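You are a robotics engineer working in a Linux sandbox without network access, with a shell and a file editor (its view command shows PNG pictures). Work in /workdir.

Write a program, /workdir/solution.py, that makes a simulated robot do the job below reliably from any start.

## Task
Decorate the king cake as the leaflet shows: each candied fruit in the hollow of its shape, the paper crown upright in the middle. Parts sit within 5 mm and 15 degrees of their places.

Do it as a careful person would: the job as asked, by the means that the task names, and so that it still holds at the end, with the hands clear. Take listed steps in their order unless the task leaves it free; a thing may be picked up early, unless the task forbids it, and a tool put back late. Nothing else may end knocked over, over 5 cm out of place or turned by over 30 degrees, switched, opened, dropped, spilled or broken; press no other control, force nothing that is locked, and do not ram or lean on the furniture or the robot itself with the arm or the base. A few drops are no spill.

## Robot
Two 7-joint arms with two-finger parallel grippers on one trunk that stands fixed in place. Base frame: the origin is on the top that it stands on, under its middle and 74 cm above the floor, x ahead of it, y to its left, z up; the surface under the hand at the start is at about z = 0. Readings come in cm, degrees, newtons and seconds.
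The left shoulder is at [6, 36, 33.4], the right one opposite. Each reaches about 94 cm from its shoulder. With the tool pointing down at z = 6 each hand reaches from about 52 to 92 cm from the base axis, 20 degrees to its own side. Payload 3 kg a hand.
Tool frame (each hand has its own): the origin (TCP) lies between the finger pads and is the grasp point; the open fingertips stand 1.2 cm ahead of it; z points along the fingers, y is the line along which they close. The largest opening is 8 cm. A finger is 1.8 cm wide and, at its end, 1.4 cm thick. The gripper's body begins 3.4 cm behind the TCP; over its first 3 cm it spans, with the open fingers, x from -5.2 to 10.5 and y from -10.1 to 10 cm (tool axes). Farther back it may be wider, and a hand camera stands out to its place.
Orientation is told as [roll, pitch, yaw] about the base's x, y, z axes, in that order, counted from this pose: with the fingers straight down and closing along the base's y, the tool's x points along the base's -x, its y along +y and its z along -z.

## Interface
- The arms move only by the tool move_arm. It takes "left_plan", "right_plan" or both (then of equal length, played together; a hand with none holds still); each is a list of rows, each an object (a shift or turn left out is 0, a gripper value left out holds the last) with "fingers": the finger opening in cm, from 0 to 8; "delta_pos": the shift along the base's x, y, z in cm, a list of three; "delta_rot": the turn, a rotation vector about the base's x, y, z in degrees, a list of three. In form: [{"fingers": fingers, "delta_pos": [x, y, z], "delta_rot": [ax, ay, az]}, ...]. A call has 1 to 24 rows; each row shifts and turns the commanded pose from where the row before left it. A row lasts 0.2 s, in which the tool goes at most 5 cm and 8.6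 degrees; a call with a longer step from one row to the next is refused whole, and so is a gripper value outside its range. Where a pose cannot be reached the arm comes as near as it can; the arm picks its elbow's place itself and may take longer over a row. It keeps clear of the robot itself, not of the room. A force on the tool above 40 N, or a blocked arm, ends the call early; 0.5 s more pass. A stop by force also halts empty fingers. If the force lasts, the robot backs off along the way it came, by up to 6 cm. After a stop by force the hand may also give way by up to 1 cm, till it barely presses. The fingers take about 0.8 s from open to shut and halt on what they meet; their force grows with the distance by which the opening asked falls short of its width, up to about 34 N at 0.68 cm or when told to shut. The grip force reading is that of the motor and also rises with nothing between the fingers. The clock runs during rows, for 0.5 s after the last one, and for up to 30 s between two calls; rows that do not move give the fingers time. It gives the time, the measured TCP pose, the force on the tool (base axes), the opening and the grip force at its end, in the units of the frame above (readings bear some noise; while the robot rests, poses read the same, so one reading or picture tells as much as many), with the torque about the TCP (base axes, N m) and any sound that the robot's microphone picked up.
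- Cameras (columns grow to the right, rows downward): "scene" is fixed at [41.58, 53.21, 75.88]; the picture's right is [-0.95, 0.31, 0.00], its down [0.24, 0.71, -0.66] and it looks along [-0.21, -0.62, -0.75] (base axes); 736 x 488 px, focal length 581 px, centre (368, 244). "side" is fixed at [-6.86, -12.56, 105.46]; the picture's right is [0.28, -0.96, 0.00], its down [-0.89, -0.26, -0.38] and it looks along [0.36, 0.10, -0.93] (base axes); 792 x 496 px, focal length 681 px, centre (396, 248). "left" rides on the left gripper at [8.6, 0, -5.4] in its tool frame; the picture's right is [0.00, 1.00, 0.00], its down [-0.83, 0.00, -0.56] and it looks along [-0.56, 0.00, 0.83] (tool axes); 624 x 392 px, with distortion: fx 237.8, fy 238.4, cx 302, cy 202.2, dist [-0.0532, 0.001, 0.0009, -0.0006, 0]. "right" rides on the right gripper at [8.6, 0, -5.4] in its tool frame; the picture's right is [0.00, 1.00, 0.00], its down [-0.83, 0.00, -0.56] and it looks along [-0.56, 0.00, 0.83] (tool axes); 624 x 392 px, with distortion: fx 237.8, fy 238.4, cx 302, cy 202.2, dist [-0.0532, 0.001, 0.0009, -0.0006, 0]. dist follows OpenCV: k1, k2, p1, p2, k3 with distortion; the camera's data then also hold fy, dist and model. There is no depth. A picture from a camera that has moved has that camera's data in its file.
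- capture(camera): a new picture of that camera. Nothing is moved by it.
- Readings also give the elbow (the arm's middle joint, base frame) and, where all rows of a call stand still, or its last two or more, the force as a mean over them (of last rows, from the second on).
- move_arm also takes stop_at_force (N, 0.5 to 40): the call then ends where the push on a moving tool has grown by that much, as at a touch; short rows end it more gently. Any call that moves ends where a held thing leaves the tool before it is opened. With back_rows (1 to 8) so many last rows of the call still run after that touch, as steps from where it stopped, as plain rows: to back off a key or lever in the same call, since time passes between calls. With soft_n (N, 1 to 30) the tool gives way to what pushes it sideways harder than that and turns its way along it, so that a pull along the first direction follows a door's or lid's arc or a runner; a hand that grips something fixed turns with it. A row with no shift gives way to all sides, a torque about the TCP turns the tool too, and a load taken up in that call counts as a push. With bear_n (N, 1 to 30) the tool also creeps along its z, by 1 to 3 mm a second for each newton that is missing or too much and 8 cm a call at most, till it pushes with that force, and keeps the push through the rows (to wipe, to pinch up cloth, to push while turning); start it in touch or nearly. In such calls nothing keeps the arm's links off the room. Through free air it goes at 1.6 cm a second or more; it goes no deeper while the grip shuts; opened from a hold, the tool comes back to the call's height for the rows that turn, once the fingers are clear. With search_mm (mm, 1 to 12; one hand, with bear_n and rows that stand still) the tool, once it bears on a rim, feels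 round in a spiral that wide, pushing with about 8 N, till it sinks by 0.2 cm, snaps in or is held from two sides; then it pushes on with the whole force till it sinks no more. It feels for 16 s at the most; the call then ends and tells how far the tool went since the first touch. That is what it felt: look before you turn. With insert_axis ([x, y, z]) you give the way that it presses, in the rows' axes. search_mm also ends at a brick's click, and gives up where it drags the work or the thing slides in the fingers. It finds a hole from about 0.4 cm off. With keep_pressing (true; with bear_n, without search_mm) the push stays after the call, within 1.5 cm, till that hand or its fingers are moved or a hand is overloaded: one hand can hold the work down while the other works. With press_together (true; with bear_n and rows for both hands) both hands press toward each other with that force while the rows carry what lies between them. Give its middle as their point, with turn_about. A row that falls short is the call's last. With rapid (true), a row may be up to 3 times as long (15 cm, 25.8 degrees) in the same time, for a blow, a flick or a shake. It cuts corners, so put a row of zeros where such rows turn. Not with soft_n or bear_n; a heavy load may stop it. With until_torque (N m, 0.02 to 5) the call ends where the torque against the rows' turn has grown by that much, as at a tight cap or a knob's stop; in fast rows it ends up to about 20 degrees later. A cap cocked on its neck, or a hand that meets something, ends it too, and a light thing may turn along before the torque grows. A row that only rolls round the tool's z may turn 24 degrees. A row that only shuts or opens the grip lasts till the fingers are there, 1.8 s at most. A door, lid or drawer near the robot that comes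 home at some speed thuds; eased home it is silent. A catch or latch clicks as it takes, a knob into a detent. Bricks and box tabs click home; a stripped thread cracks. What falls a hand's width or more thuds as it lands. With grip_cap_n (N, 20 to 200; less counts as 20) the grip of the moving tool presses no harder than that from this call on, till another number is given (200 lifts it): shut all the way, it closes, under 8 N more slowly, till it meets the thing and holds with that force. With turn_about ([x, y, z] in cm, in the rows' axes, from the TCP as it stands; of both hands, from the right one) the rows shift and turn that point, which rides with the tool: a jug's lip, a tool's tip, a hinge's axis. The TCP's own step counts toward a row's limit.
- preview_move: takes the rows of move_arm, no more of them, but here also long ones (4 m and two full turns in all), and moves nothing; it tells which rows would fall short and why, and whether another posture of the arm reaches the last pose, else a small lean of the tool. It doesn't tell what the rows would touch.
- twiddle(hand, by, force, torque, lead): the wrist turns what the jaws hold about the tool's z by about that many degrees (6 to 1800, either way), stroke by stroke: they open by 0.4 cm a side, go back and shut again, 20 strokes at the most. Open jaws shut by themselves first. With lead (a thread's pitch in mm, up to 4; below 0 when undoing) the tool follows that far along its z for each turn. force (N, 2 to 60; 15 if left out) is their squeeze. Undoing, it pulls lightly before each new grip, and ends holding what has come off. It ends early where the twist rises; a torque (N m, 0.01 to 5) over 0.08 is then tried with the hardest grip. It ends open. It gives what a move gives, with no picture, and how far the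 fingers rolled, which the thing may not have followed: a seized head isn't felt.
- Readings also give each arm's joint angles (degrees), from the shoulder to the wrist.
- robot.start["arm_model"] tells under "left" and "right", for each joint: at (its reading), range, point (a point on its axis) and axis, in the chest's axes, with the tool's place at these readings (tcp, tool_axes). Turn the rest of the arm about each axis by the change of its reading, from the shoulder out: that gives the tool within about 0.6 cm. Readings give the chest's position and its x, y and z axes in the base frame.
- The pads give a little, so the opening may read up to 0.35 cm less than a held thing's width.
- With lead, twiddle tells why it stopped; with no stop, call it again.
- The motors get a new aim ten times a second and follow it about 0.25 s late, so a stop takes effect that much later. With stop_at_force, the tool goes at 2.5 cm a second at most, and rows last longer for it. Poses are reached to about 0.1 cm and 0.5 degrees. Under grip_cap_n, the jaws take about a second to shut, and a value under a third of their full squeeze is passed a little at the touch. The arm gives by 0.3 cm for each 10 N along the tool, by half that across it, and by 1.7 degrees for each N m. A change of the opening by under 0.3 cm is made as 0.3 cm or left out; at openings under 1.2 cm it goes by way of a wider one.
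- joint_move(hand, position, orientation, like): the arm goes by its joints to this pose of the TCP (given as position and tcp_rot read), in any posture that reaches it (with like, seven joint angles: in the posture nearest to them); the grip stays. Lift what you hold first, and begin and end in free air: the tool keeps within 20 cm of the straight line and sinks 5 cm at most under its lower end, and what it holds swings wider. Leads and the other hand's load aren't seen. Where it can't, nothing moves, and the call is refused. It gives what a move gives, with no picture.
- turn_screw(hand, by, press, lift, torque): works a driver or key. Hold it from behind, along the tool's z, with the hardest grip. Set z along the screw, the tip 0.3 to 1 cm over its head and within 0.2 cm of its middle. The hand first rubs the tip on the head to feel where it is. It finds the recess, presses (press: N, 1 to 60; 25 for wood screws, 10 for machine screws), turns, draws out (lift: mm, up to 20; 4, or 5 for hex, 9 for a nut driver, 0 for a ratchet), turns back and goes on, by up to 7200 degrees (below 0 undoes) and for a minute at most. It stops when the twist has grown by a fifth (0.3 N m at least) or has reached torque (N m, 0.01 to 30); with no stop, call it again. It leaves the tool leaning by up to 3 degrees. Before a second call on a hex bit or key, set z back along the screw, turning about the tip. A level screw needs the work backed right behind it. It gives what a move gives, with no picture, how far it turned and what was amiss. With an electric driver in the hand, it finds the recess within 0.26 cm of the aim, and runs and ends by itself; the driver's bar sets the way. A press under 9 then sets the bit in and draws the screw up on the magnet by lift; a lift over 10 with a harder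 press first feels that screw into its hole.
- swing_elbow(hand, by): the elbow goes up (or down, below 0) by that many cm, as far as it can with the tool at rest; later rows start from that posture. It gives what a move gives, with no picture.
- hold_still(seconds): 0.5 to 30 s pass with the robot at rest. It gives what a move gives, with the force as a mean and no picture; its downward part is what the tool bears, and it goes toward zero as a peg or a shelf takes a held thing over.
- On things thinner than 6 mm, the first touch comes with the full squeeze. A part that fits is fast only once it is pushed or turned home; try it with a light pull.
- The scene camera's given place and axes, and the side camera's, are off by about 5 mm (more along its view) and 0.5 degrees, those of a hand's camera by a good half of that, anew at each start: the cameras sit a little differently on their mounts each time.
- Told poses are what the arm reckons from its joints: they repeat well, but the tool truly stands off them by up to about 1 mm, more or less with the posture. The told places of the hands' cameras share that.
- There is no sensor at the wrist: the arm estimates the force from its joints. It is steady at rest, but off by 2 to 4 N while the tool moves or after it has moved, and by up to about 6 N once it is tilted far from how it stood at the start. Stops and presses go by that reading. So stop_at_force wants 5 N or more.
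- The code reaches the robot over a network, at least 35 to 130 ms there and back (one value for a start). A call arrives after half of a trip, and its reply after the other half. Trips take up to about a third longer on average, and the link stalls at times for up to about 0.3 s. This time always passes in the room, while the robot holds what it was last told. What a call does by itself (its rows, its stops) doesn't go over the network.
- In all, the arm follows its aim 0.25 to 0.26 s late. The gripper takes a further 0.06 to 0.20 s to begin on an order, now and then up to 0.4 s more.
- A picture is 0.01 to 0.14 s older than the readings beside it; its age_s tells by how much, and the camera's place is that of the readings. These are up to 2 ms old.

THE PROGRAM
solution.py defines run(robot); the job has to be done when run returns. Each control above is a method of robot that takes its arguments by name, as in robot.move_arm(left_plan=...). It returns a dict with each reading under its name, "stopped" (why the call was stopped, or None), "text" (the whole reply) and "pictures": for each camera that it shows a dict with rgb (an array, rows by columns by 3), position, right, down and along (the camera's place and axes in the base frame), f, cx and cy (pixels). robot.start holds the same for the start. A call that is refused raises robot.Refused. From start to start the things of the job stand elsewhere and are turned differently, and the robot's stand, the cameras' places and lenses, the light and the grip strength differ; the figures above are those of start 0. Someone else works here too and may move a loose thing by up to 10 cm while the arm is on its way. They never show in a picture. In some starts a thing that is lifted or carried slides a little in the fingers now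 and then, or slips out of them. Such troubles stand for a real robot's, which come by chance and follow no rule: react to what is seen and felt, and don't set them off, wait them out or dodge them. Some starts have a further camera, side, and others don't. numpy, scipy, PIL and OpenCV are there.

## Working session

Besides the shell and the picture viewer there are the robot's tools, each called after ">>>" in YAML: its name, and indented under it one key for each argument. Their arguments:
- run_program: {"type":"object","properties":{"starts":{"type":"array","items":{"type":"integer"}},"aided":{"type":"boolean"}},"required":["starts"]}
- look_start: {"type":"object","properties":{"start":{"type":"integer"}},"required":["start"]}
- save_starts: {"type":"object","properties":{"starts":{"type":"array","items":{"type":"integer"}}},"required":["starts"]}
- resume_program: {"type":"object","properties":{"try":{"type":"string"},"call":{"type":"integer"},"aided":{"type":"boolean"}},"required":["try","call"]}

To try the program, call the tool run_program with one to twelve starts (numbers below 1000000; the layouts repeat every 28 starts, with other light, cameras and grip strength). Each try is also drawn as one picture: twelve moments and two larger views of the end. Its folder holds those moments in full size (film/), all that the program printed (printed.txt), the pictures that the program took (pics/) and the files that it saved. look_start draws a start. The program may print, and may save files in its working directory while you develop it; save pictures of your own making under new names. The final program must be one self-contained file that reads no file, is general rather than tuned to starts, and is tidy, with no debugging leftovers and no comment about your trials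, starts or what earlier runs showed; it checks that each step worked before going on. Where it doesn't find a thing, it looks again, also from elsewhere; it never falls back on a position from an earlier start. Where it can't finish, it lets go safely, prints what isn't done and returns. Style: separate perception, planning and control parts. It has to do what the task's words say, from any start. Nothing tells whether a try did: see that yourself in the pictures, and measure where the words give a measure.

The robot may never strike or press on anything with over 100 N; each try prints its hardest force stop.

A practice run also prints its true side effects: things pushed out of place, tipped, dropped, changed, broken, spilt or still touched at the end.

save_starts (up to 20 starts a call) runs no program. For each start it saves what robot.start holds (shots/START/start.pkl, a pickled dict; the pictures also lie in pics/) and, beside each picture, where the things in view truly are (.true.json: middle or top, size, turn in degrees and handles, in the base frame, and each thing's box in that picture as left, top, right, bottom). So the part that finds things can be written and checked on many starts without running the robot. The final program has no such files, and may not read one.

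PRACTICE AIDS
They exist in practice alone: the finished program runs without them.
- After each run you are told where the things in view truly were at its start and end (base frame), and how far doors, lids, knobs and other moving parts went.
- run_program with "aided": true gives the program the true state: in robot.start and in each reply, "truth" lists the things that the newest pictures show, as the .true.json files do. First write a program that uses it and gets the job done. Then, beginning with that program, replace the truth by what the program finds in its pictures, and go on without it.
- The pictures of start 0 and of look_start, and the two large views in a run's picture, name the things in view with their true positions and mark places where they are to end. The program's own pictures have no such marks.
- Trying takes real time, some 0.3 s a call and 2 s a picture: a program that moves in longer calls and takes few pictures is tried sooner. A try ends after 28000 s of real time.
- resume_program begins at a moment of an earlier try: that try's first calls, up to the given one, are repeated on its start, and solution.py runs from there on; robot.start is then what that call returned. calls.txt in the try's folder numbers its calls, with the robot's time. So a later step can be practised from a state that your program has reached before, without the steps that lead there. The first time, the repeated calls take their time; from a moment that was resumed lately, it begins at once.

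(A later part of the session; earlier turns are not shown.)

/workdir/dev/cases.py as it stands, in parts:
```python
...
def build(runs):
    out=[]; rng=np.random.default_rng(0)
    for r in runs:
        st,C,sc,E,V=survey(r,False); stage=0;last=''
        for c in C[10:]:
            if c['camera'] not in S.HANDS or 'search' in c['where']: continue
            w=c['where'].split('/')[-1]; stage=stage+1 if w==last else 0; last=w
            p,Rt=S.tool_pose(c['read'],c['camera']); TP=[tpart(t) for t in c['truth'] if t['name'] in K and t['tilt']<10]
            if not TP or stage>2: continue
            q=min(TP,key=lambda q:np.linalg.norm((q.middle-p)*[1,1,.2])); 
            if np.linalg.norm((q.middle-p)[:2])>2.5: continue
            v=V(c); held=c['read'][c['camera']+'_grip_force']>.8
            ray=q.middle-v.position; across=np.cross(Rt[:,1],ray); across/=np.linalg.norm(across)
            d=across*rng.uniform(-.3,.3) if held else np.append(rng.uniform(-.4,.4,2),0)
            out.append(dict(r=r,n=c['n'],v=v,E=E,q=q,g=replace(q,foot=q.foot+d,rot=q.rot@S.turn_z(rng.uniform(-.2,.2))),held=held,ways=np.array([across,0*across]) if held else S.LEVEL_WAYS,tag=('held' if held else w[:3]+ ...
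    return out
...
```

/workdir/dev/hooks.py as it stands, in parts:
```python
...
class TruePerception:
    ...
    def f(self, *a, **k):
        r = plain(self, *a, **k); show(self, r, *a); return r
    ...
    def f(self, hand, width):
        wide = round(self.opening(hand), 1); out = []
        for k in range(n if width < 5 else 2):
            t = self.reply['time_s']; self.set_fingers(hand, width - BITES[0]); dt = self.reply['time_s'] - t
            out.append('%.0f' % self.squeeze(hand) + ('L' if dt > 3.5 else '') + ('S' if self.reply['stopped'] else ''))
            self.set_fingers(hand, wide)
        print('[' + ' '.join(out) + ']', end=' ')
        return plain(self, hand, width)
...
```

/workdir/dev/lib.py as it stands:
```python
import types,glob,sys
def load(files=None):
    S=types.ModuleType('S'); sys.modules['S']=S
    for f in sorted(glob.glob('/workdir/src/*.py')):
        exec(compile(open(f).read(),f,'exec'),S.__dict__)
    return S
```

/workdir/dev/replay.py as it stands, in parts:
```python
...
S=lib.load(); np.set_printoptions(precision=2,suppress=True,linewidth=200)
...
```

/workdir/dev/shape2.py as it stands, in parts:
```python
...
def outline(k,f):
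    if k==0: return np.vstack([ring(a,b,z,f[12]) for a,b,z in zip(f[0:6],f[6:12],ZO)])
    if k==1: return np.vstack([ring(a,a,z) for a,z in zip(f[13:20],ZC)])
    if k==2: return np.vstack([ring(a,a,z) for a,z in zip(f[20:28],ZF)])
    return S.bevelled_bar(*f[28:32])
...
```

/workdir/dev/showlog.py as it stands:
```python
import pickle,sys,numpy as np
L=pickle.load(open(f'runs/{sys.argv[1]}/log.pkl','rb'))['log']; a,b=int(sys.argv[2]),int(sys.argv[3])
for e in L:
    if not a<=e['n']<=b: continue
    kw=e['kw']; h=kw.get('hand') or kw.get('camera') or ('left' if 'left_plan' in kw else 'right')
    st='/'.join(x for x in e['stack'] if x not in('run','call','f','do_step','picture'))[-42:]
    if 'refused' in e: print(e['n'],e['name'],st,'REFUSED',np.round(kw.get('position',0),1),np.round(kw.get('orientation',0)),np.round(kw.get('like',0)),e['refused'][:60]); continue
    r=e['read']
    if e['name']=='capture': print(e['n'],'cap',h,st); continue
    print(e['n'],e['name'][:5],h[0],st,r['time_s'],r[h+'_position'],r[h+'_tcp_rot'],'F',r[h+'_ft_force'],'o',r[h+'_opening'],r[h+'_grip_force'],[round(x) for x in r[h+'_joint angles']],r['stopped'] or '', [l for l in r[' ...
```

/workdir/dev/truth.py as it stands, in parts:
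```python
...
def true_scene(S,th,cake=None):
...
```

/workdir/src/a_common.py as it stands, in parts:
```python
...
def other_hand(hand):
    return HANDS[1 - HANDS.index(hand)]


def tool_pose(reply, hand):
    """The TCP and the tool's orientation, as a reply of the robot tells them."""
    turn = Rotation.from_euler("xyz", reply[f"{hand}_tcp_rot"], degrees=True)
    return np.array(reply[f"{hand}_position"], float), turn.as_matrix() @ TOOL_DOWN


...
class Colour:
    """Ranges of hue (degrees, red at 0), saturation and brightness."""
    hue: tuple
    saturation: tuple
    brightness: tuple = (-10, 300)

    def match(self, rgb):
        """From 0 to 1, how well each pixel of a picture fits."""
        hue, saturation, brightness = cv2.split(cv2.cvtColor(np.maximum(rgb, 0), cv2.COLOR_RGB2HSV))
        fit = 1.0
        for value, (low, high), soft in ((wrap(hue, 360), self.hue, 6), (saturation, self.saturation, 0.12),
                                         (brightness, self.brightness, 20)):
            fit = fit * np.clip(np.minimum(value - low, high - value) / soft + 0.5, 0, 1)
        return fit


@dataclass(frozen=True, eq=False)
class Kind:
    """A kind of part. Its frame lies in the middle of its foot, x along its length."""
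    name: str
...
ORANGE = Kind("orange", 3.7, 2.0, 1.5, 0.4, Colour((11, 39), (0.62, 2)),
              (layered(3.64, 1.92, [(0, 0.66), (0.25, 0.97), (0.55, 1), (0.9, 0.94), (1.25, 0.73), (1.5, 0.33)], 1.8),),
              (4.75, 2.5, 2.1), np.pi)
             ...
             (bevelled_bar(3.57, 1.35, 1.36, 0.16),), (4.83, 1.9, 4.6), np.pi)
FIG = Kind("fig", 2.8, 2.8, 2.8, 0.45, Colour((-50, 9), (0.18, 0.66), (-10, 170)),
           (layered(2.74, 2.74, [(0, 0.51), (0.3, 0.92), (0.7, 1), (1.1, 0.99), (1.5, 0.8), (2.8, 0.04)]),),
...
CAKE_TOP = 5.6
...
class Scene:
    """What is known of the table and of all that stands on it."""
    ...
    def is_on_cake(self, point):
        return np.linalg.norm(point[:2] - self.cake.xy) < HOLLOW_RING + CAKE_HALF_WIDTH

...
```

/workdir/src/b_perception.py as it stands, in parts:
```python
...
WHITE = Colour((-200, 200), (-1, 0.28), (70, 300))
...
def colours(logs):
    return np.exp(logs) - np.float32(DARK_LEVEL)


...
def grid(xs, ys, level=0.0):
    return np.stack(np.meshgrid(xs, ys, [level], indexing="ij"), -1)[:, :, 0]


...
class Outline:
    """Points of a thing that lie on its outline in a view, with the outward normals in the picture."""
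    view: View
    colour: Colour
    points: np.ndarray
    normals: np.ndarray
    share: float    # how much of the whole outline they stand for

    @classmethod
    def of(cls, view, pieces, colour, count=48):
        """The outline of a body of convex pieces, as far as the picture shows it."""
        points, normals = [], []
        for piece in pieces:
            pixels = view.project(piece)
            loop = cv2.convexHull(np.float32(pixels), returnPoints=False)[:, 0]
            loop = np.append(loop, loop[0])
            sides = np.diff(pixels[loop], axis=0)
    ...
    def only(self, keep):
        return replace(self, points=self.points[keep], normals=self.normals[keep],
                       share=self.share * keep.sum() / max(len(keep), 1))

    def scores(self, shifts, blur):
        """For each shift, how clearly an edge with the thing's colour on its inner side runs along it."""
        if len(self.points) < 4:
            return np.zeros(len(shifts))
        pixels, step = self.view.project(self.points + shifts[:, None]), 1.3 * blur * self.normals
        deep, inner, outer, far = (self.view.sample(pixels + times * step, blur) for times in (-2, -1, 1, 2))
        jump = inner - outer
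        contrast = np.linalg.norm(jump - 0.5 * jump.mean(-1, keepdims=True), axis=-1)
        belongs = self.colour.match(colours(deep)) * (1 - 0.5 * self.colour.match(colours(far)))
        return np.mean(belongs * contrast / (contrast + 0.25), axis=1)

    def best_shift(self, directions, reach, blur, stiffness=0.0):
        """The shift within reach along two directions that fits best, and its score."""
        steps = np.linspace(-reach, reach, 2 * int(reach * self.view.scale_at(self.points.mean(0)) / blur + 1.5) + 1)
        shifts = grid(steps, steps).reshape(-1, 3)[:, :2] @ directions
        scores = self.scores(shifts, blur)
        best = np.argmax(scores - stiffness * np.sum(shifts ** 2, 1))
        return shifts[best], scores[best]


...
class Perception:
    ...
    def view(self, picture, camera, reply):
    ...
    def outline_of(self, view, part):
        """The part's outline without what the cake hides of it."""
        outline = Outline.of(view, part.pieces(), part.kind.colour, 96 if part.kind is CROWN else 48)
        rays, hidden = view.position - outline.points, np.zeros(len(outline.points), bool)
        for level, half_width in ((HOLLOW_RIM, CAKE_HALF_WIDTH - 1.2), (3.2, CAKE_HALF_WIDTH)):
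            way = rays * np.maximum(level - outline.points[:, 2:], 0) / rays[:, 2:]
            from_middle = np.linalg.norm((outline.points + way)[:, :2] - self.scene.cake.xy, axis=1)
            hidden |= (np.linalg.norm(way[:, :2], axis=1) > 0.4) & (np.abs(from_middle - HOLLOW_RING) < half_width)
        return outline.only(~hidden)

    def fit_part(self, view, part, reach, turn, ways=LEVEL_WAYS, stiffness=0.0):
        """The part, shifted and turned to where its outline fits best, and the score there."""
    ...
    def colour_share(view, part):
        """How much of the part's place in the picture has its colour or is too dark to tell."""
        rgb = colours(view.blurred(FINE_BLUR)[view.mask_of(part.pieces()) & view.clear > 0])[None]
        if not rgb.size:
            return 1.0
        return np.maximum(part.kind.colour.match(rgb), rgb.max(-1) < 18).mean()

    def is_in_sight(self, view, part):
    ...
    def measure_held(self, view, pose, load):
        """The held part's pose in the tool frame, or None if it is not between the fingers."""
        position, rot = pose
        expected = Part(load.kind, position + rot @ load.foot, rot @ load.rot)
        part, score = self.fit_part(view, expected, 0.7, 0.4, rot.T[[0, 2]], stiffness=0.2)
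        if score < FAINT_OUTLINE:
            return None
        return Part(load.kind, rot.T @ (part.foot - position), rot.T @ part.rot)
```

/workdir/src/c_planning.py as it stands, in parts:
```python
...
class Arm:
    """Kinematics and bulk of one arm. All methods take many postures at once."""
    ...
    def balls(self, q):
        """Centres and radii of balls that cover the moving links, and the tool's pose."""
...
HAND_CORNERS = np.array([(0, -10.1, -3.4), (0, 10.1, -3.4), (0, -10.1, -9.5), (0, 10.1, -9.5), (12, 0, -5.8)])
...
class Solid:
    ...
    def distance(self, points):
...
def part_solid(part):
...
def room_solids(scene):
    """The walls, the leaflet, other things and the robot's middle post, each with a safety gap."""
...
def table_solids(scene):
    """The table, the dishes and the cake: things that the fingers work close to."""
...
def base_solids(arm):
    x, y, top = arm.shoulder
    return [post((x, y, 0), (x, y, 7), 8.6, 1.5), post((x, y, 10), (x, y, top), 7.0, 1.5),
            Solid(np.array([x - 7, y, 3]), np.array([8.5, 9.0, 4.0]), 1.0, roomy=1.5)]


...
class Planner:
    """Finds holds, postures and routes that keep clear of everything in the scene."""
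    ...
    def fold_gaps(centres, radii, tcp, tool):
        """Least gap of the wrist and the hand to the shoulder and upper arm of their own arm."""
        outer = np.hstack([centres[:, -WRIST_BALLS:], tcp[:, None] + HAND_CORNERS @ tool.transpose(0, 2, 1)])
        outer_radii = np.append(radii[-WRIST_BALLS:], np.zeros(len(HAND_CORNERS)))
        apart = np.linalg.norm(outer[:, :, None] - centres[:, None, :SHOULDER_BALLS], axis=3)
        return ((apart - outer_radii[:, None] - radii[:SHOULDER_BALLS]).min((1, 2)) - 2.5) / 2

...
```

```bash
cd /workdir && cat > dev/refusals.py <<'E'
import pickle,sys,numpy as np
sys.path.insert(0,'dev'); import lib; S=lib.load()
np.set_printoptions(precision=0,suppress=True,linewidth=200)
import glob
rows=[]
for r in sorted(sum([glob.glob('runs/'+a) for a in sys.argv[1:]],[])):
    try: D=pickle.load(open(r+'/log.pkl','rb')); L=D['log']; st=D['start']; arms={h:S.Arm(st,h) for h in S.HANDS}
    except Exception as e: continue
    last=st
    for e in L:
        if e['name']=='joint_move':
            h=e['kw']['hand']; o=S.other_hand(h)
            q0=np.array(last[h+'_joint angles']); q1=np.array(e['kw']['like']); qo=np.array(last[o+'_joint angles'])
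            way=np.radians(np.linspace(q0,q1,20))
            c,rad,tcp,tool=arms[h].balls(way); co,ro,_,_=arms[o].balls(np.radians(qo))
            g=(np.linalg.norm(c[:,:,None]-co[0][None,None],axis=3)-rad[:,None]-ro)
            i=np.unravel_index(g.argmin(),g.shape)
            P=np.concatenate([c,tcp[:,None]+S.HAND_CORNERS@tool.transpose(0,2,1)],1); R=np.append(rad,np.zeros(5))
            pole=[ (s.distance(P.copy())-R) for s in S.room_solids(S.Scene())[1:4]]; base=[(s.distance(P.copy())-R) for s in S.base_solids(arms[o])]
            pm=min(p.min() for p in pole); bm=min(b.min() for b in base)
            ref='refused' in e
            miss=0 if ref else np.linalg.norm(np.array(e['read'][h+'_position'])-e['kw']['position'])
            dq=0 if ref else np.abs(np.array(e['read'][h+'_joint angles'])-q1).max()
            rows.append((ref,g.min(),pm,bm,S.Planner.fold_gaps(c,rad,tcp,tool).min()))
            if ref or miss>.5 or dq>8: print(r[5:],e['n'],'REF' if ref else 'miss %.1f dq %.0f'%(miss,dq),h[0],q0,'->',q1,'tcp',tcp[0],tcp[-1],'gap %.1f'%g.min(),[int(x) for x in i],'pole %.1f base %.1f'%(pm,bm),'fold %.1f'%rows[-1][-1])
        if 'read' in e: last=e['read']
A=np.array(rows); ok=A[A[:,0]==0]
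print(len(A),'accepted: smallest gaps',*[np.sort(ok[:,k])[:10].round(1).tolist() for k in (1,2,3,4)],sep='\n')
E
python3 dev/refusals.py '01*' '009*'
```

```text
009_start0 81 REF l [ 65.  12.   1. 141.  -1.  27.  67.] -> [ 65.  52.  13.  74. -23.  60. -59.] tcp [25. -8. 12.] [ 28. -34.  11.] gap 4.0 [18, 13, 0] pole 7.9 base 6.1 fold 11.2
009_start0 84 REF l [ 65.  10.   1. 141.  -1.  29.  67.] -> [ 65.  52.  13.  74. -23.  60. -59.] tcp [25. -8. 13.] [ 28. -34.  11.] gap 4.0 [18, 13, 0] pole 8.3 base 6.1 fold 11.2
009_start0 86 REF l [ 65.  10.   1. 141.  -1.  29.  67.] -> [ 65.  52.  13.  74. -23.  60. -59.] tcp [25. -8. 13.] [ 28. -34.  11.] gap 4.0 [18, 13, 0] pole 8.3 base 6.1 fold 11.2
009_start0 88 REF l [ 65.  10.   1. 141.  -1.  29.  67.] -> [ 65.  52.  13.  74. -23.  60. -59.] tcp [25. -8. 13.] [ 28. -34.  11.] gap 4.0 [18, 13, 0] pole 8.3 base 6.1 fold 11.2
009_start0 90 REF l [ 65.  10.   1. 141.  -1.  29.  67.] -> [ 65.  52.  13.  74. -23.  60. -59.] tcp [25. -8. 13.] [ 28. -34.  11.] gap 4.0 [18, 13, 0] pole 8.3 base 6.1 fold 11.2
009_start0 92 REF l [ 65.  10.   1. 141.  -1.  29.  67.] -> [ 65.  52.  13.  74. -23.  60. -59.] tcp [25. -8. 13.] [ 28. -34.  11.] gap 4.0 [18, 13, 0] pole 8.3 base 6.1 fold 11.2
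009_start0 94 REF l [ 65.  10.   1. 141.  -1.  29.  67.] -> [ 65.  52.  13.  74. -23.  60. -59.] tcp [25. -8. 13.] [ 28. -34.  11.] gap 4.0 [18, 13, 0] pole 8.3 base 6.1 fold 11.2
009_start0 96 REF l [ 65.  10.   1. 141.  -1.  29.  67.] -> [ 65.  52.  13.  74. -23.  60. -59.] tcp [25. -8. 13.] [ 28. -34.  11.] gap 4.0 [18, 13, 0] pole 8.3 base 6.1 fold 11.2
009_start0 98 REF l [ 65.  10.   1. 141.  -1.  29.  67.] -> [ 65.  52.  13.  74. -23.  60. -59.] tcp [25. -8. 13.] [ 28. -34.  11.] gap 4.0 [18, 13, 0] pole 8.3 base 6.1 fold 11.2
009_start0 100 REF l [ 65.  10.   1. 141.  -1.  29.  67.] -> [ 65.  52.  13.  74. -23.  60. -59.] tcp [25. -8. 13.] [ 28. -34.  11.] gap 4.0 [18, 13, 0] pole 8.3 base 6.1 fold 11.2
009_start0 102 REF l [ 65.  10.   1. 141.  -1.  29.  67.] -> [ 65.  52.  13.  74. -23.  60. -59.] tcp [25. -8. 13.] [ 28. -34.  11.] gap 4.0 [18, 13, 0] pole 8.3 base 6.1 fold 11.2
009_start0 104 REF l [ 65.  10.   1. 141.  -1.  29.  67.] -> [ 65.  52.  13.  74. -23.  60. -59.] tcp [25. -8. 13.] [ 28. -34.  11.] gap 4.0 [18, 13, 0] pole 8.3 base 6.1 fold 11.2
009_start0 336 REF l [ 41.  14.  11. 134. -29.  69. -64.] -> [  79.   54.   -7.   75.   -6.   33. -148.] tcp [36.  9. 13.] [ 30. -40.  11.] gap 3.8 [19, 14, 0] pole 6.8 base 6.2 fold 13.3
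009_start0 337 REF l [ 41.  14.  11. 134. -29.  69. -64.] -> [  79.   54.   -7.   75.   -6.   33. -148.] tcp [36.  9. 13.] [ 30. -40.  11.] gap 3.8 [19, 14, 0] pole 6.8 base 6.2 fold 13.3
009_start0 338 REF l [ 41.  14.  11. 134. -29.  69. -64.] -> [  79.   54.   -7.   75.   -6.   33. -148.] tcp [36.  9. 13.] [ 30. -40.  11.] gap 3.8 [19, 14, 0] pole 6.8 base 6.2 fold 13.3
009_start0 339 REF l [ 41.  14.  11. 134. -29.  69. -64.] -> [  79.   54.   -7.   75.   -6.   33. -148.] tcp [36.  9. 13.] [ 30. -40.  11.] gap 3.8 [19, 14, 0] pole 6.8 base 6.2 fold 13.3
009_start0 340 REF l [ 41.  14.  11. 134. -29.  69. -64.] -> [  79.   54.   -7.   75.   -6.   33. -148.] tcp [36.  9. 13.] [ 30. -40.  11.] gap 3.8 [19, 14, 0] pole 6.8 base 6.2 fold 13.3
009_start0 341 REF l [ 41.  14.  11. 134. -29.  69. -64.] -> [  79.   54.   -7.   75.   -6.   33. -148.] tcp [36.  9. 13.] [ 30. -40.  11.] gap 3.8 [19, 14, 0] pole 6.8 base 6.2 fold 13.3
009_start0 342 REF l [ 41.  14.  11. 134. -29.  69. -64.] -> [  79.   54.   -7.   75.   -6.   33. -148.] tcp [36.  9. 13.] [ 30. -40.  11.] gap 3.8 [19, 14, 0] pole 6.8 base 6.2 fold 13.3
009_start0 343 REF l [ 41.  14.  11. 134. -29.  69. -64.] -> [  79.   54.   -7.   75.   -6.   33. -148.] tcp [36.  9. 13.] [ 30. -40.  11.] gap 3.8 [19, 14, 0] pole 6.8 base 6.2 fold 13.3
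009_start0 344 REF l [ 41.  14.  11. 134. -29.  69. -64.] -> [  79.   54.   -7.   75.   -6.   33. -148.] tcp [36.  9. 13.] [ 30. -40.  11.] gap 3.8 [19, 14, 0] pole 6.8 base 6.2 fold 13.3
009_start0 345 REF l [ 41.  14.  11. 134. -29.  69. -64.] -> [  79.   54.   -7.   75.   -6.   33. -148.] tcp [36.  9. 13.] [ 30. -40.  11.] gap 3.8 [19, 14, 0] pole 6.8 base 6.2 fold 13.3
009_start0 349 REF r [-41. -38.  39. 169. -24.  16.  65.] -> [ -98.  -23.   45.  171. -146.   -1.    0.] tcp [ 45. -44.  27.] [ 20. -57.  13.] gap 35.2 [3, 4, 5] pole 11.2 base 46.8 fold -1.9
009_start0 350 REF r [-41. -38.  39. 169. -24.  16.  65.] -> [ -98.  -23.   45.  171. -146.   -1.    0.] tcp [ 45. -44.  27.] [ 20. -57.  13.] gap 35.2 [3, 4, 5] pole 11.2 base 46.8 fold -1.9
009_start0 351 REF r [-41. -38.  39. 169. -24.  16.  65.] -> [ -98.  -23.   45.  171. -146.   -1.    0.] tcp [ 45. -44.  27.] [ 20. -57.  13.] gap 35.2 [3, 4, 5] pole 11.2 base 46.8 fold -1.9
009_start0 352 REF r [-41. -38.  39. 169. -24.  16.  65.] -> [ -98.  -23.   45.  171. -146.   -1.    0.] tcp [ 45. -44.  27.] [ 20. -57.  13.] gap 35.2 [3, 4, 5] pole 11.2 base 46.8 fold -1.9
009_start0 353 REF r [-41. -38.  39. 169. -24.  16.  65.] -> [ -98.  -23.   45.  171. -146.   -1.    0.] tcp [ 45. -44.  27.] [ 20. -57.  13.] gap 35.2 [3, 4, 5] pole 11.2 base 46.8 fold -1.9
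009_start0 354 REF r [-41. -38.  39. 169. -24.  16.  65.] -> [ -98.  -23.   45.  171. -146.   -1.    0.] tcp [ 45. -44.  27.] [ 20. -57.  13.] gap 35.2 [3, 4, 5] pole 11.2 base 46.8 fold -1.9
009_start0 355 REF r [-41. -38.  39. 169. -24.  16.  65.] -> [ -98.  -23.   45.  171. -146.   -1.    0.] tcp [ 45. -44.  27.] [ 20. -57.  13.] gap 35.2 [3, 4, 5] pole 11.2 base 46.8 fold -1.9
009_start0 356 REF r [-41. -38.  39. 169. -24.  16.  65.] -> [ -98.  -23.   45.  171. -146.   -1.    0.] tcp [ 45. -44.  27.] [ 20. -57.  13.] gap 35.2 [3, 4, 5] pole 11.2 base 46.8 fold -1.9
009_start0 357 REF r [-41. -38.  39. 169. -24.  16.  65.] -> [ -98.  -23.   45.  171. -146.   -1.    0.] tcp [ 45. -44.  27.] [ 20. -57.  13.] gap 35.2 [3, 4, 5] pole 11.2 base 46.8 fold -1.9
009_start0 358 REF r [-41. -38.  39. 169. -24.  16.  65.] -> [ -98.  -23.   45.  171. -146.   -1.    0.] tcp [ 45. -44.  27.] [ 20. -57.  13.] gap 35.2 [3, 4, 5] pole 11.2 base 46.8 fold -1.9
009_start0 359 REF r [-41. -38.  39. 169. -24.  16.  65.] -> [ -98.  -23.   45.  171. -146.   -1.    0.] tcp [ 45. -44.  27.] [ 20. -57.  13.] gap 35.2 [3, 4, 5] pole 11.2 base 46.8 fold -1.9
009_start0 360 REF r [-41. -38.  39. 169. -24.  16.  65.] -> [ -98.  -23.   45.  171. -146.   -1.    0.] tcp [ 45. -44.  27.] [ 20. -57.  13.] gap 35.2 [3, 4, 5] pole 11.2 base 46.8 fold -1.9
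013_start0 98 miss 0.1 dq 9 l [-20. -20.   0. 136.   0.  64.  90.] -> [ 33.   1.   0. 160.  -0.  19.  29.] tcp [47. 51. 36.] [38. 15. 11.] gap 40.6 [19, 5, 4] pole 20.6 base 43.3 fold 7.2
013_start0 252 miss 0.0 dq 24 r [  9.  -4.  -2. 167.  -1.  17.  -2.] -> [ 58.   1.  -0. 160.   0.  19.  -2.] tcp [ 40. -32.  11.] [26. -4. 11.] gap 25.6 [19, 12, 1] pole 8.9 base 27.6 fold 5.4
013_start0 354 miss 0.0 dq 9 r [ -7. -12.  -6. 171.   4.  40.   9.] -> [ 49.  -1.   0. 158.  -1.  43.  -2.] tcp [ 30. -41.  11.] [ 26. -12.  11.] gap 27.5 [19, 12, 1] pole 10.6 base 33.7 fold 4.6
013_start1 19 miss 0.1 dq 8 r [  46.  -18.   -1.  160.    4.   30. -198.] -> [ 37.  -2.  -4. 147.  28.  50.  43.] tcp [34. -8. 22.] [ 37. -10.  17.] gap 30.7 [0, 12, 1] pole 19.9 base 35.6 fold 7.4
013_start1 177 miss 0.1 dq 13 r [   3.   -7.   -9.  165.    9.   40. -167.] -> [  41.   -2.    2.  159.   -8.   43. -190.] tcp [ 34. -37.  11.] [ 30. -15.  11.] gap 30.6 [19, 12, 1] pole 14.1 base 36.8 fold 6.0
013_start1 388 REF l [  6.   1.  24. 128.  -3.  50. -74.] -> [ 46.  53.  36.  88. -17.  36. -51.] tcp [53. 10. 27.] [ 22. -36.  11.] gap 6.4 [19, 13, 0] pole 19.3 base 4.6 fold 13.3
013_start1 391 REF l [ 15.  11.  28. 118.  -0.  48. -27.] -> [ 45.  52.  35.  93.   0.  28. 114.] tcp [50. -4. 27.] [ 22. -36.  11.] gap 7.5 [19, 13, 0] pole 20.0 base 5.2 fold 13.9
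013_start1 393 REF l [ 15.  11.  28. 117.  -0.  48. -27.] -> [ 57.  47.  21.  92.  23.  30. 101.] tcp [50. -4. 27.] [ 22. -36.  11.] gap 5.4 [19, 13, 0] pole 15.2 base 5.2 fold 13.9
013_start1 469 miss 0.1 dq 21 r [-22.  -6.   1. 163.   0.  23.  99.] -> [ 45.  -2.  -0. 157.  -0.  24.  90.] tcp [ 40. -49.  13.] [34. -8. 13.] gap 29.0 [19, 12, 1] pole 17.2 base 32.9 fold 6.3
013_start18 150 miss 0.1 dq 13 l [-11. -11.  25. 169.  32.  49.  13.] -> [ 50.   0.   2. 156.  -5.  53.  -4.] tcp [28. 27. 11.] [25. 14. 11.] gap 28.3 [19, 14, 0] pole 9.2 base 34.5 fold 3.5
013_start9 12 REF l [ 62.  54.   6.  54.   0.  72. -85.] -> [  70.   48.   -1.   72.   -1.   52. -170.] tcp [ 37. -36.  21.] [ 33. -37.  18.] gap 7.3 [19, 13, 0] pole 11.1 base 11.6 fold 15.8
013_start9 84 REF l [ 56.  52.  -3.  66. -10.  91.  46.] -> [ 51.  69.  41.  54. -20.  72.  78.] tcp [ 48. -15.  13.] [ 25. -38.  11.] gap 7.4 [19, 13, 0] pole 16.0 base 3.2 fold 16.1
013_start9 122 miss 0.1 dq 10 r [-29. -10.  -1. 130.   0.  60. -64.] -> [  31.    0.    0.  125.    0.   55. -127.] tcp [ 48. -60.  33.] [52. -9. 29.] gap 26.4 [19, 12, 16] pole 20.7 base 44.9 fold 12.8
013_start9 213 miss 0.1 dq 15 r [-43.  10.  -2. 146.   0.  24. -41.] -> [ -3.  -1.  -0. 163.  -0.  18.  -3.] tcp [ 38. -68.  11.] [ 42. -38.  11.] gap 45.7 [19, 0, 1] pole 21.2 base 51.8 fold 6.2
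013_start9 246 REF l [  52.   27.    8.  117.    8.   42. -125.] -> [  55.   52.   21.   75.  -16.   66. -162.] tcp [ 33. -15.  11.] [ 29. -31.  11.] gap 7.5 [19, 15, 0] pole 15.9 base 8.0 fold 13.7
013_start9 278 REF l [ 54.  27.   6. 117.   9.  41.  54.] -> [ 55.  52.  21.  75. -16.  66.  18.] tcp [ 33. -15.  11.] [ 29. -31.  11.] gap 7.5 [19, 15, 0] pole 15.9 base 8.0 fold 13.6
013_start9 310 REF l [ 54.  27.   6. 117.   9.  42.  54.] -> [ 47.  55.  33.  74. -27.  69.  23.] tcp [ 33. -15.  11.] [ 29. -31.  11.] gap 7.4 [18, 15, 0] pole 18.5 base 7.8 fold 13.6
013_start9 342 REF l [  51.   27.   10.  117.    6.   41. -124.] -> [  47.   55.   33.   74.  -27.   69. -157.] tcp [ 33. -15.  11.] [ 29. -31.  11.] gap 7.4 [18, 15, 0] pole 18.7 base 7.9 fold 13.7
013_start9 374 REF l [ 61.  25.   1. 121.  -1.  34.  64.] -> [71. 43.  0. 88.  0. 48. 11.] tcp [ 33. -15.  11.] [ 29. -31.  11.] gap 6.2 [19, 14, 0] pole 11.5 base 7.7 fold 13.7
013_start9 415 miss 0.0 dq 9 r [ -19.   -6.   -2.  161.    1.   44. -179.] -> [-49.  -1.  -0. 162.  -0.  18.  52.] tcp [ 34. -46.  12.] [ 30. -63.  11.] gap 46.2 [0, 0, 1] pole 22.3 base 52.2 fold 6.5
013_start9 472 REF l [ 60.  28.   5. 113.   5.  58.  17.] -> [60. 45. 12. 88. 15. 42. 95.] tcp [ 27. -14.  11.] [ 26. -34.  11.] gap 8.7 [19, 13, 0] pole 14.3 base 4.5 fold 14.1
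298
accepted: smallest gaps
[5.5, 5.8, 5.8, 6.4, 6.5, 7.0, 7.0, 7.3, 7.4, 7.5]
[4.0, 4.3, 4.6, 4.8, 5.0, 6.0, 6.5, 7.3, 7.3, 7.3]
[1.4, 1.4, 2.7, 3.2, 3.9, 4.8, 4.9, 5.2, 6.4, 7.9]
[0.9, 0.9, 0.9, 1.2, 2.4, 2.4, 3.0, 3.1, 3.1, 3.3]
```

```bash
cd /workdir && for r in 013_start0 013_start1 013_start9 013_start18; do echo $r; grep paper runs/$r/printed.txt | cut -c1-200 | head -4; n=$(grep paper runs/$r/printed.txt | head -1 | sed 's/#\([0-9]*\).*/\1/'); python3 dev/showlog.py $r $n $((n+32)) | grep -v ' cap ' | grep set_down | cut -c1-200 | tail -6; done; grep -n "HOLLOW_RING =\|CAKE_HALF_WIDTH =\|CAKE_TOP =\|rounding = " runs/013_start0/solution.py
```

```text
013_start0
#427 paper  r+42 c12 [ 19.9 -57.4] [2 1] grip 5.43 1.7N Trying again: the right hand did not get there: stopped in row 2 (right hand): the force on the tool changed by as much as was asked; the comman
442 joint r set_down/travel/joint_move 516.2 [33.92, -7.88, 12.86] [0.0, 41.7, 45.1] F [-2.0, -1.6, 3.2] o 5.43 1.9 [44, 19, 2, 126, 0, 77, 0]  
444 move_ r set_down/move 518.9 [33.85, -7.83, 6.66] [0.0, 41.9, 45.1] F [-1.4, -1.9, 3.1] o 5.43 1.9 [43, 27, 2, 125, -1, 70, 1]  
446 move_ r set_down/move 520.5 [33.88, -7.79, 6.28] [-0.5, 41.4, 44.8] F [-1.9, -1.7, 4.6] o 5.43 2.2 [43, 27, 2, 126, -1, 69, 1] stopped in row 2 (right hand): the force on the tool changed by as mu
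013_start1
#452 paper  r+0 c4 [ 39.9 -49.4] [0 5] grip 5.44 1.6N off [0.  0.  0.1] 0
469 joint r set_down/travel/joint_move 535.9 [33.72, -7.91, 12.79] [0.0, -0.1, -45.0] F [-0.1, -0.7, -1.2] o 5.44 1.1 [25, -2, 21, 157, 1, 24, 90]  
471 move_ r set_down/move 537.8 [33.75, -7.99, 6.59] [0.0, 0.0, -45.0] F [-0.3, 0.2, -0.4] o 5.44 1.3 [27, 11, 16, 156, -13, 13, 100]  
473 move_ r set_down/move 539.1 [33.75, -8.01, 5.34] [0.0, 0.0, -45.0] F [-0.3, -0.1, 0.0] o 5.44 1.6 [28, 14, 13, 155, -16, 12, 102]  
474 move_ r set_down/set_fingers 540.1 [33.75, -8.01, 5.33] [0.0, 0.0, -45.0] F [-0.2, 0.0, 0.1] o 5.95 0.0 [28, 14, 13, 155, -16, 12, 102]  
475 move_ r set_down/move 541.9 [33.69, -8.03, 13.81] [-0.1, 0.0, -45.0] F [0.4, -0.1, -1.0] o 5.95 0.1 [24, -4, 22, 157, 3, 26, 88]  
013_start9
#812 paper  r+20 c6 [ 14.9 -84.7] [3 4] grip 5.34 4.6N off [0.  0.1 0.1] 0
829 joint r set_down/travel/joint_move 906.2 [33.77, -37.97, 12.8] [-0.2, 20.0, 0.1] F [0.1, -2.3, -2.6] o 5.32 4.5 [-6, -11, 2, 164, -1, 46, -2]  
831 move_ r set_down/move 908.1 [33.77, -37.96, 6.61] [-0.1, 20.1, 0.2] F [-2.0, 0.6, -0.7] o 5.32 4.6 [-6, 3, 2, 164, -3, 33, -1]  
833 move_ r set_down/move 909.4 [33.78, -37.94, 5.41] [-0.1, 20.1, 0.2] F [0.5, -0.2, 1.8] o 5.32 4.7 [-6, 6, 2, 164, -3, 31, -1]  
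834 move_ r set_down/set_fingers 910.4 [33.78, -37.94, 5.4] [-0.1, 20.1, 0.2] F [0.4, -0.2, 1.8] o 5.93 0.0 [-6, 6, 2, 164, -3, 31, -1]  
835 move_ r set_down/move 912.1 [33.73, -37.94, 13.89] [-0.1, 20.0, 0.2] F [0.3, 1.0, -2.0] o 5.93 0.1 [-5, -13, 2, 164, -1, 49, -3]  
013_start18
#418 paper  r+42 c10 [ 24.2 -39.5] [2 7] grip 5.32 4.8N Trying again: the right hand did not get there: stopped in row 2 (right hand): the force on the tool changed by as much as was asked; the comman
434 joint r set_down/travel/joint_move 505.0 [28.9, 7.26, 12.82] [0.2, 42.0, 45.1] F [1.1, -1.5, -1.3] o 5.32 4.4 [54, 31, 5, 106, 7, 84, 11]  
436 move_ r set_down/move 506.8 [28.91, 7.19, 6.69] [0.2, 42.1, 45.1] F [1.1, 0.0, 0.8] o 5.32 4.4 [54, 38, 5, 105, 7, 78, 10]  
438 move_ r set_down/move 508.2 [28.88, 7.2, 6.53] [0.2, 41.9, 45.1] F [1.2, -0.9, 0.1] o 5.32 4.6 [54, 38, 5, 105, 7, 78, 10] stopped in row 2 (right hand): the force on the tool changed by as much a
112:HOLLOW_RING = 8.4
114:CAKE_TOP = 5.6
115:CAKE_HALF_WIDTH = 4.1
455:        centre, rounding = np.append(scene.cake.xy, 0), 2.75
```

```bash
cd /workdir && cat > dev/body.py <<'E'
import sys; sys.path.insert(0,'dev')
from replay import *
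import truth
# for logged low poses: how far can the body reach toward tool -x (at z behind TCP) without touching true things
for r in sys.argv[1:]:
    D=pickle.load(open(f'runs/{r}/log.pkl','rb')); L=D['log']; T={}
    for e in L:
        if e.get('truth'):
            names={t['name'] for t in e['truth']}
            cur=e['truth']
            for t in cur:
                if t['name'] not in K: T[t['name'],round(t['centre'][1]/8)]=t
        if e['name']!='move_arm' or 'refused' in e: continue
        h='left' if 'left_plan' in e['kw'] else 'right'
        if 'stop_at_force' not in e['kw']: continue
        p,R=S.tool_pose(e['read'],h); lean=np.degrees(np.arcsin(R[2,0]))
        if lean<25: continue
        nxt=next((x['truth'] for x in L[e['n']:] if x.get('truth')),cur)
        sc=truth.true_scene(S,list(T.values())+[t for t in cur if t['name'] in K and np.linalg.norm((np.array(t['centre'])-p)[:2])>2])
        so=S.table_solids(sc)+[S.part_solid(q) for q in sc.parts]
        out=[]
        for x,z in ((-2,-3.4),(-3.2,-3.4),(-3.2,-4.5),(-5.2,-3.4),(-5.2,-5),(-5.2,-6.4)):
            P=np.array([(x,y,z) for y in np.linspace(-10,10,41)])@R.T+p
            d=np.min([s.distance(P.copy()) for s in so],0); out.append('%.1f(y%d) c%.1f'%(d.min(),np.linspace(-10,10,41)[d.argmin()],d[20]))
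        print(r[4:],e['n'],round(lean),p,'STOP' if e['read']['stopped'] else '    ',' | '.join(out))
E
python3 dev/body.py 013_start0 013_start1 013_start9 013_start18
```

```text
start0 134 30 [ 28.49 -33.85   2.29]      1.2(y-2) c2.0 | 0.3(y-2) c1.3 | 1.3(y-1) c1.8 | -0.6(y-3) c1.1 | 0.8(y-2) c1.8 | 2.1(y10) c2.9
start0 157 30 [ 29.53 -15.16   7.24]      2.7(y-8) c3.7 | 2.1(y-8) c3.6 | 3.1(y-7) c4.7 | 1.3(y-6) c3.8 | 2.9(y-6) c5.3 | 4.3(y-6) c6.7
start0 433 42 [ 20.14 -57.31   4.02]      5.1(y-10) c5.1 | 4.3(y-10) c4.3 | 5.1(y-10) c5.1 | 2.9(y-10) c2.9 | 4.1(y-10) c4.1 | 4.5(y7) c5.2
start0 446 41 [33.88 -7.79  6.28] STOP 1.3(y6) c2.5 | 0.1(y6) c1.4 | 0.7(y6) c1.8 | -0.7(y-6) c-0.3 | -0.6(y-2) c0.8 | 0.0(y-1) c0.8
start1 29 30 [20.37 22.93  2.21]      2.0(y-2) c2.4 | 1.1(y-2) c1.6 | 2.1(y-1) c2.3 | 0.2(y-2) c1.0 | 1.8(y-2) c2.2 | 3.1(y-9) c3.5
start1 53 30 [37.97 -0.59  7.23]      3.9(y0) c3.9 | 3.8(y0) c3.8 | 4.9(y0) c4.9 | 4.1(y0) c4.1 | 5.6(y0) c5.6 | 7.0(y0) c7.0
start1 62 30 [ 28.14 -36.87   2.17]      0.8(y6) c2.4 | 0.8(y6) c1.7 | 1.7(y4) c2.7 | -0.2(y4) c1.6 | 0.6(y3) c2.6 | 1.8(y3) c3.2
start1 85 30 [25.43 -8.    7.25]      3.5(y8) c3.8 | 2.9(y9) c3.6 | 3.9(y9) c4.7 | 1.9(y9) c3.8 | 3.3(y9) c5.4 | 4.5(y9) c6.8
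start1 400 42 [ 22.45 -36.35   2.25]      1.5(y5) c2.9 | 0.7(y6) c2.1 | 1.6(y6) c2.9 | -0.1(y-9) c0.8 | 1.1(y-9) c2.0 | 2.2(y-10) c3.0
start1 424 42 [ 22.43 -36.38   2.27]      1.5(y5) c3.0 | 0.7(y6) c2.1 | 1.6(y6) c3.0 | -0.0(y-9) c0.8 | 1.1(y-9) c2.0 | 2.2(y-10) c3.0
start1 449 42 [ 26.6  -12.24   7.28]      2.1(y-3) c2.2 | 1.3(y-1) c1.5 | 1.5(y-2) c2.1 | 0.3(y-2) c0.7 | -0.2(y-2) c0.8 | 0.8(y-3) c1.2
start9 128 42 [ 48.52 -10.91   1.77]      1.6(y10) c1.7 | 0.8(y6) c0.8 | 1.6(y-2) c1.7 | -0.5(y-4) c0.3 | 0.7(y-3) c0.8 | 0.7(y0) c0.7
start9 153 42 [ 25.68 -37.99   7.27]      2.7(y-8) c3.3 | 1.9(y-9) c3.0 | 2.8(y-9) c4.1 | 0.6(y-9) c3.1 | 1.8(y-9) c4.7 | 2.8(y-9) c5.9
start9 162 30 [ 24.61 -65.11   2.28]      1.1(y-2) c2.0 | 0.3(y-3) c1.3 | 1.2(y-3) c1.8 | -0.6(y-3) c1.1 | 0.8(y-2) c1.8 | 2.2(y-2) c2.9
start9 185 30 [ 29.54 -45.17   7.27]      2.7(y-8) c3.8 | 2.1(y-7) c3.6 | 3.1(y-6) c4.7 | 1.4(y6) c3.8 | 3.0(y6) c5.4 | 4.4(y6) c6.7
start18 65 42 [21.82 33.67  2.16]      1.1(y-1) c1.6 | 0.1(y-2) c0.8 | 0.9(y-2) c1.3 | -0.2(y2) c0.7 | 1.0(y-1) c1.6 | 1.7(y-3) c2.4
start18 88 42 [20.54  7.01  7.25]      2.7(y8) c3.2 | 1.9(y9) c2.9 | 2.7(y9) c4.0 | 0.6(y9) c3.0 | 1.8(y9) c4.6 | 2.8(y9) c6.0
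start18 131 30 [27.57 27.27  2.19]      1.7(y5) c3.6 | 1.6(y5) c3.0 | 2.6(y5) c3.9 | 0.4(y3) c2.0 | 1.5(y3) c2.9 | 2.7(y4) c3.7
start18 154 30 [24.46 14.21  7.24]      2.7(y8) c3.7 | 2.1(y8) c3.5 | 3.0(y7) c4.6 | 1.2(y6) c3.7 | 2.8(y6) c5.3 | 4.2(y6) c6.7
start18 262 30 [21.22 27.16  2.27]      2.4(y8) c3.4 | 1.4(y-10) c2.6 | 1.2(y-10) c3.3 | -0.4(y-10) c1.3 | -0.8(y-10) c2.7 | -0.3(y-10) c3.5
start18 285 30 [36.05 11.19  7.25]      2.8(y-3) c3.7 | 2.4(y-4) c3.4 | 3.5(y-4) c4.4 | 2.5(y-6) c3.3 | 4.1(y-6) c4.8 | 5.5(y-4) c6.2
start18 392 30 [27.33 33.48  2.29]      2.9(y-10) c3.7 | 2.3(y-10) c3.1 | 3.2(y-10) c4.1 | 1.3(y-10) c2.1 | 2.7(y-10) c3.5 | 3.9(y-10) c4.2
start18 415 30 [28.75 15.31  7.21]      2.7(y0) c2.8 | 2.1(y1) c2.2 | 2.5(y2) c3.0 | 0.4(y2) c1.4 | 1.2(y2) c1.7 | 2.4(y1) c2.7
start18 425 42 [ 24.47 -39.46   4.02]      4.8(y10) c5.1 | 4.0(y10) c4.3 | 4.6(y10) c5.1 | 2.8(y10) c3.0 | 3.5(y10) c4.1 | 4.3(y10) c5.2
start18 438 42 [28.88  7.2   6.53] STOP 1.3(y-8) c2.7 | 0.2(y6) c1.6 | 0.9(y5) c1.8 | -0.8(y-6) c-0.1 | -0.6(y-2) c0.7 | 0.1(y-3) c0.8
```

```bash
cd /workdir && python3 - <<'E'
import re
def sub(path, old, new, count=1):
    s=open(path).read(); assert s.count(old)>=1,(path,old); assert count!=1 or s.count(old)==1,(path,old,s.count(old)); open(path,'w').write(s.replace(old,new))
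A='src/a_common.py'; B='src/b_perception.py'; C='src/c_planning.py'; D='src/d_control.py'
sub(A,'''    brightness: tuple = (-10, 300)

''','''    brightness: tuple = (-10, 300)
    gloom: float = 25.0     # the brightness under which it can't be told from other colours

''')
sub(A,'''        return fit

''','''        return fit

    def may_match(self, rgb):
        return np.maximum(self.match(rgb), np.clip((self.gloom - rgb.max(-1)) / 15, 0, 1))

''')
sub(A,"Colour((-50, 9), (0.18, 0.66), (-10, 170))","Colour((-50, 9), (0.18, 0.66), (-10, 170), 45)")
sub(B,'''    share: float    # how much of the whole outline they stand for
''','''    share: float            # how much of the whole outline they stand for
    decoy: Colour = None    # edges against this colour may belong to something else
''')
sub(B,'''        belongs = self.colour.match(colours(deep)) * (1 - 0.5 * self.colour.match(colours(far)))
''','''        belongs = self.colour.may_match(colours(deep))
        if self.decoy:
            belongs = belongs * (1 - self.decoy.match(colours(far)))
''')
sub(B,'''along two directions''','''along the directions''')
sub(B,'''        shifts = grid(steps, steps).reshape(-1, 3)[:, :2] @ directions
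''','''        shifts = np.stack(np.meshgrid(*[steps] * len(directions)), -1).reshape(-1, len(directions)) @ directions
''')
sub(B,'''        return outline.only(~hidden)
''','''        by_sugar = part.kind is ORANGE and self.scene.is_on_cake(part.foot) and part.foot[2] < CAKE_TOP + 0.1
        return replace(outline.only(~hidden), decoy=WHITE if by_sugar else None)
''')
sub(B,'''        return np.maximum(part.kind.colour.match(rgb), rgb.max(-1) < 18).mean()
''','''        return part.kind.colour.may_match(rgb).mean()
''')
sub(B,'''        part, score = self.fit_part(view, expected, 0.7, 0.4, rot.T[[0, 2]], stiffness=0.2)
''','''        across = np.cross(rot[:, 1], expected.middle - view.position)
        part, score = self.fit_part(view, expected, 1.0, 0.0, [across / np.linalg.norm(across)], stiffness=0.1)
''')
E
sed -i "s/ways=np.array(\[across,0\*across\])/ways=np.array([across])/" dev/cases.py
cat > dev/dbg1.py <<'E'
import sys; sys.path.insert(0,'dev')
from cases import *
cs=build(['013_start0','013_start1','013_start9','013_start18'])
score(cs)
import collections
R=collections.defaultdict(list)
for c in cs: R[c['q'].kind.name,c['tag']].append(c['E'].colour_share(c['v'],c['q']))
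print({k:round(float(min(v)),2) for k,v in R.items()})
E
OMP_NUM_THREADS=1 python3 dev/dbg1.py
```

```text
cherry held e0.07/0.26 a0 s0.48/0.22 | pic0 e0.08/0.08 a0 s0.64/0.64 | set0 e0.05/0.05 a0 s0.49/0.49 | set2 e0.11/0.36 a0 s0.55/0.39 | sig0 e0.11/0.19 a0 s0.72/0.62 | sig1 e0.11/0.19 a0 s0.65/0.43 | sig2 e0.12/0.18 a0 s0.54/0.32
fig held e0.06/0.14 a0 s0.40/0.25 | set2 e0.12/0.37 a0 s0.44/0.31 | sig0 e0.07/0.11 a0 s0.43/0.33 | sig1 e0.09/0.14 a0 s0.40/0.25 | sig2 e0.09/0.21 a0 s0.43/0.27
orange held e0.05/0.14 a4 s0.58/0.40 | set2 e0.16/0.35 a7 s0.56/0.44 | sig0 e0.09/0.14 a2 s0.70/0.65 | sig1 e0.09/0.17 a3 s0.65/0.61 | sig2 e0.09/0.20 a6 s0.57/0.47
paper  held e0.07/0.17 a8 s0.49/0.32 | pic0 e0.08/0.08 a0 s0.47/0.47 | set2 e0.17/0.19 a2 s0.47/0.45 | sig0 e0.09/0.18 a2 s0.55/0.50 | sig1 e0.11/0.19 a3 s0.56/0.54 | sig2 e0.14/0.27 a2 s0.54/0.50
pumpki held e0.04/0.13 a4 s0.58/0.44 | set2 e0.10/0.14 a3 s0.59/0.45 | sig0 e0.07/0.14 a2 s0.67/0.59 | sig1 e0.08/0.14 a2 s0.65/0.60 | sig2 e0.06/0.10 a3 s0.57/0.43
{('orange', 'sig0'): 0.84, ('orange', 'sig1'): 0.9, ('orange', 'sig2'): 0.86, ('orange', 'held'): 0.84, ('orange', 'set2'): 0.83, ('pumpkin strip', 'sig0'): 0.88, ('pumpkin strip', 'sig1'): 0.66, ('pumpkin strip', 'sig2'): 0.52, ('pumpkin strip', 'held'): 0.52, ('pumpkin strip', 'set2'): 0.87, ('fig', 'sig0'): 0.68, ('fig', 'sig1'): 0.71, ('fig', 'sig2'): 0.76, ('fig', 'held'): 0.77, ('fig', 'set2'): 0.79, ('cherry', 'sig0'): 0.72, ('cherry', 'sig1'): 0.7, ('cherry', 'sig2'): 0.58, ('cherry', 'held'): 0.73, ('cherry', 'set2'): 0.69, ('paper crown', 'sig0'): 0.9, ('paper crown', 'sig1'): 0.97, ('paper crown', 'sig2'): 0.95, ('paper crown', 'held'): 0.86, ('cherry', 'pic0'): 0.87, ('cherry', 'set0'): 0.87, ('paper crown', 'pic0'): 0.98, ('paper crown', 'set2'): 0.81}
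```

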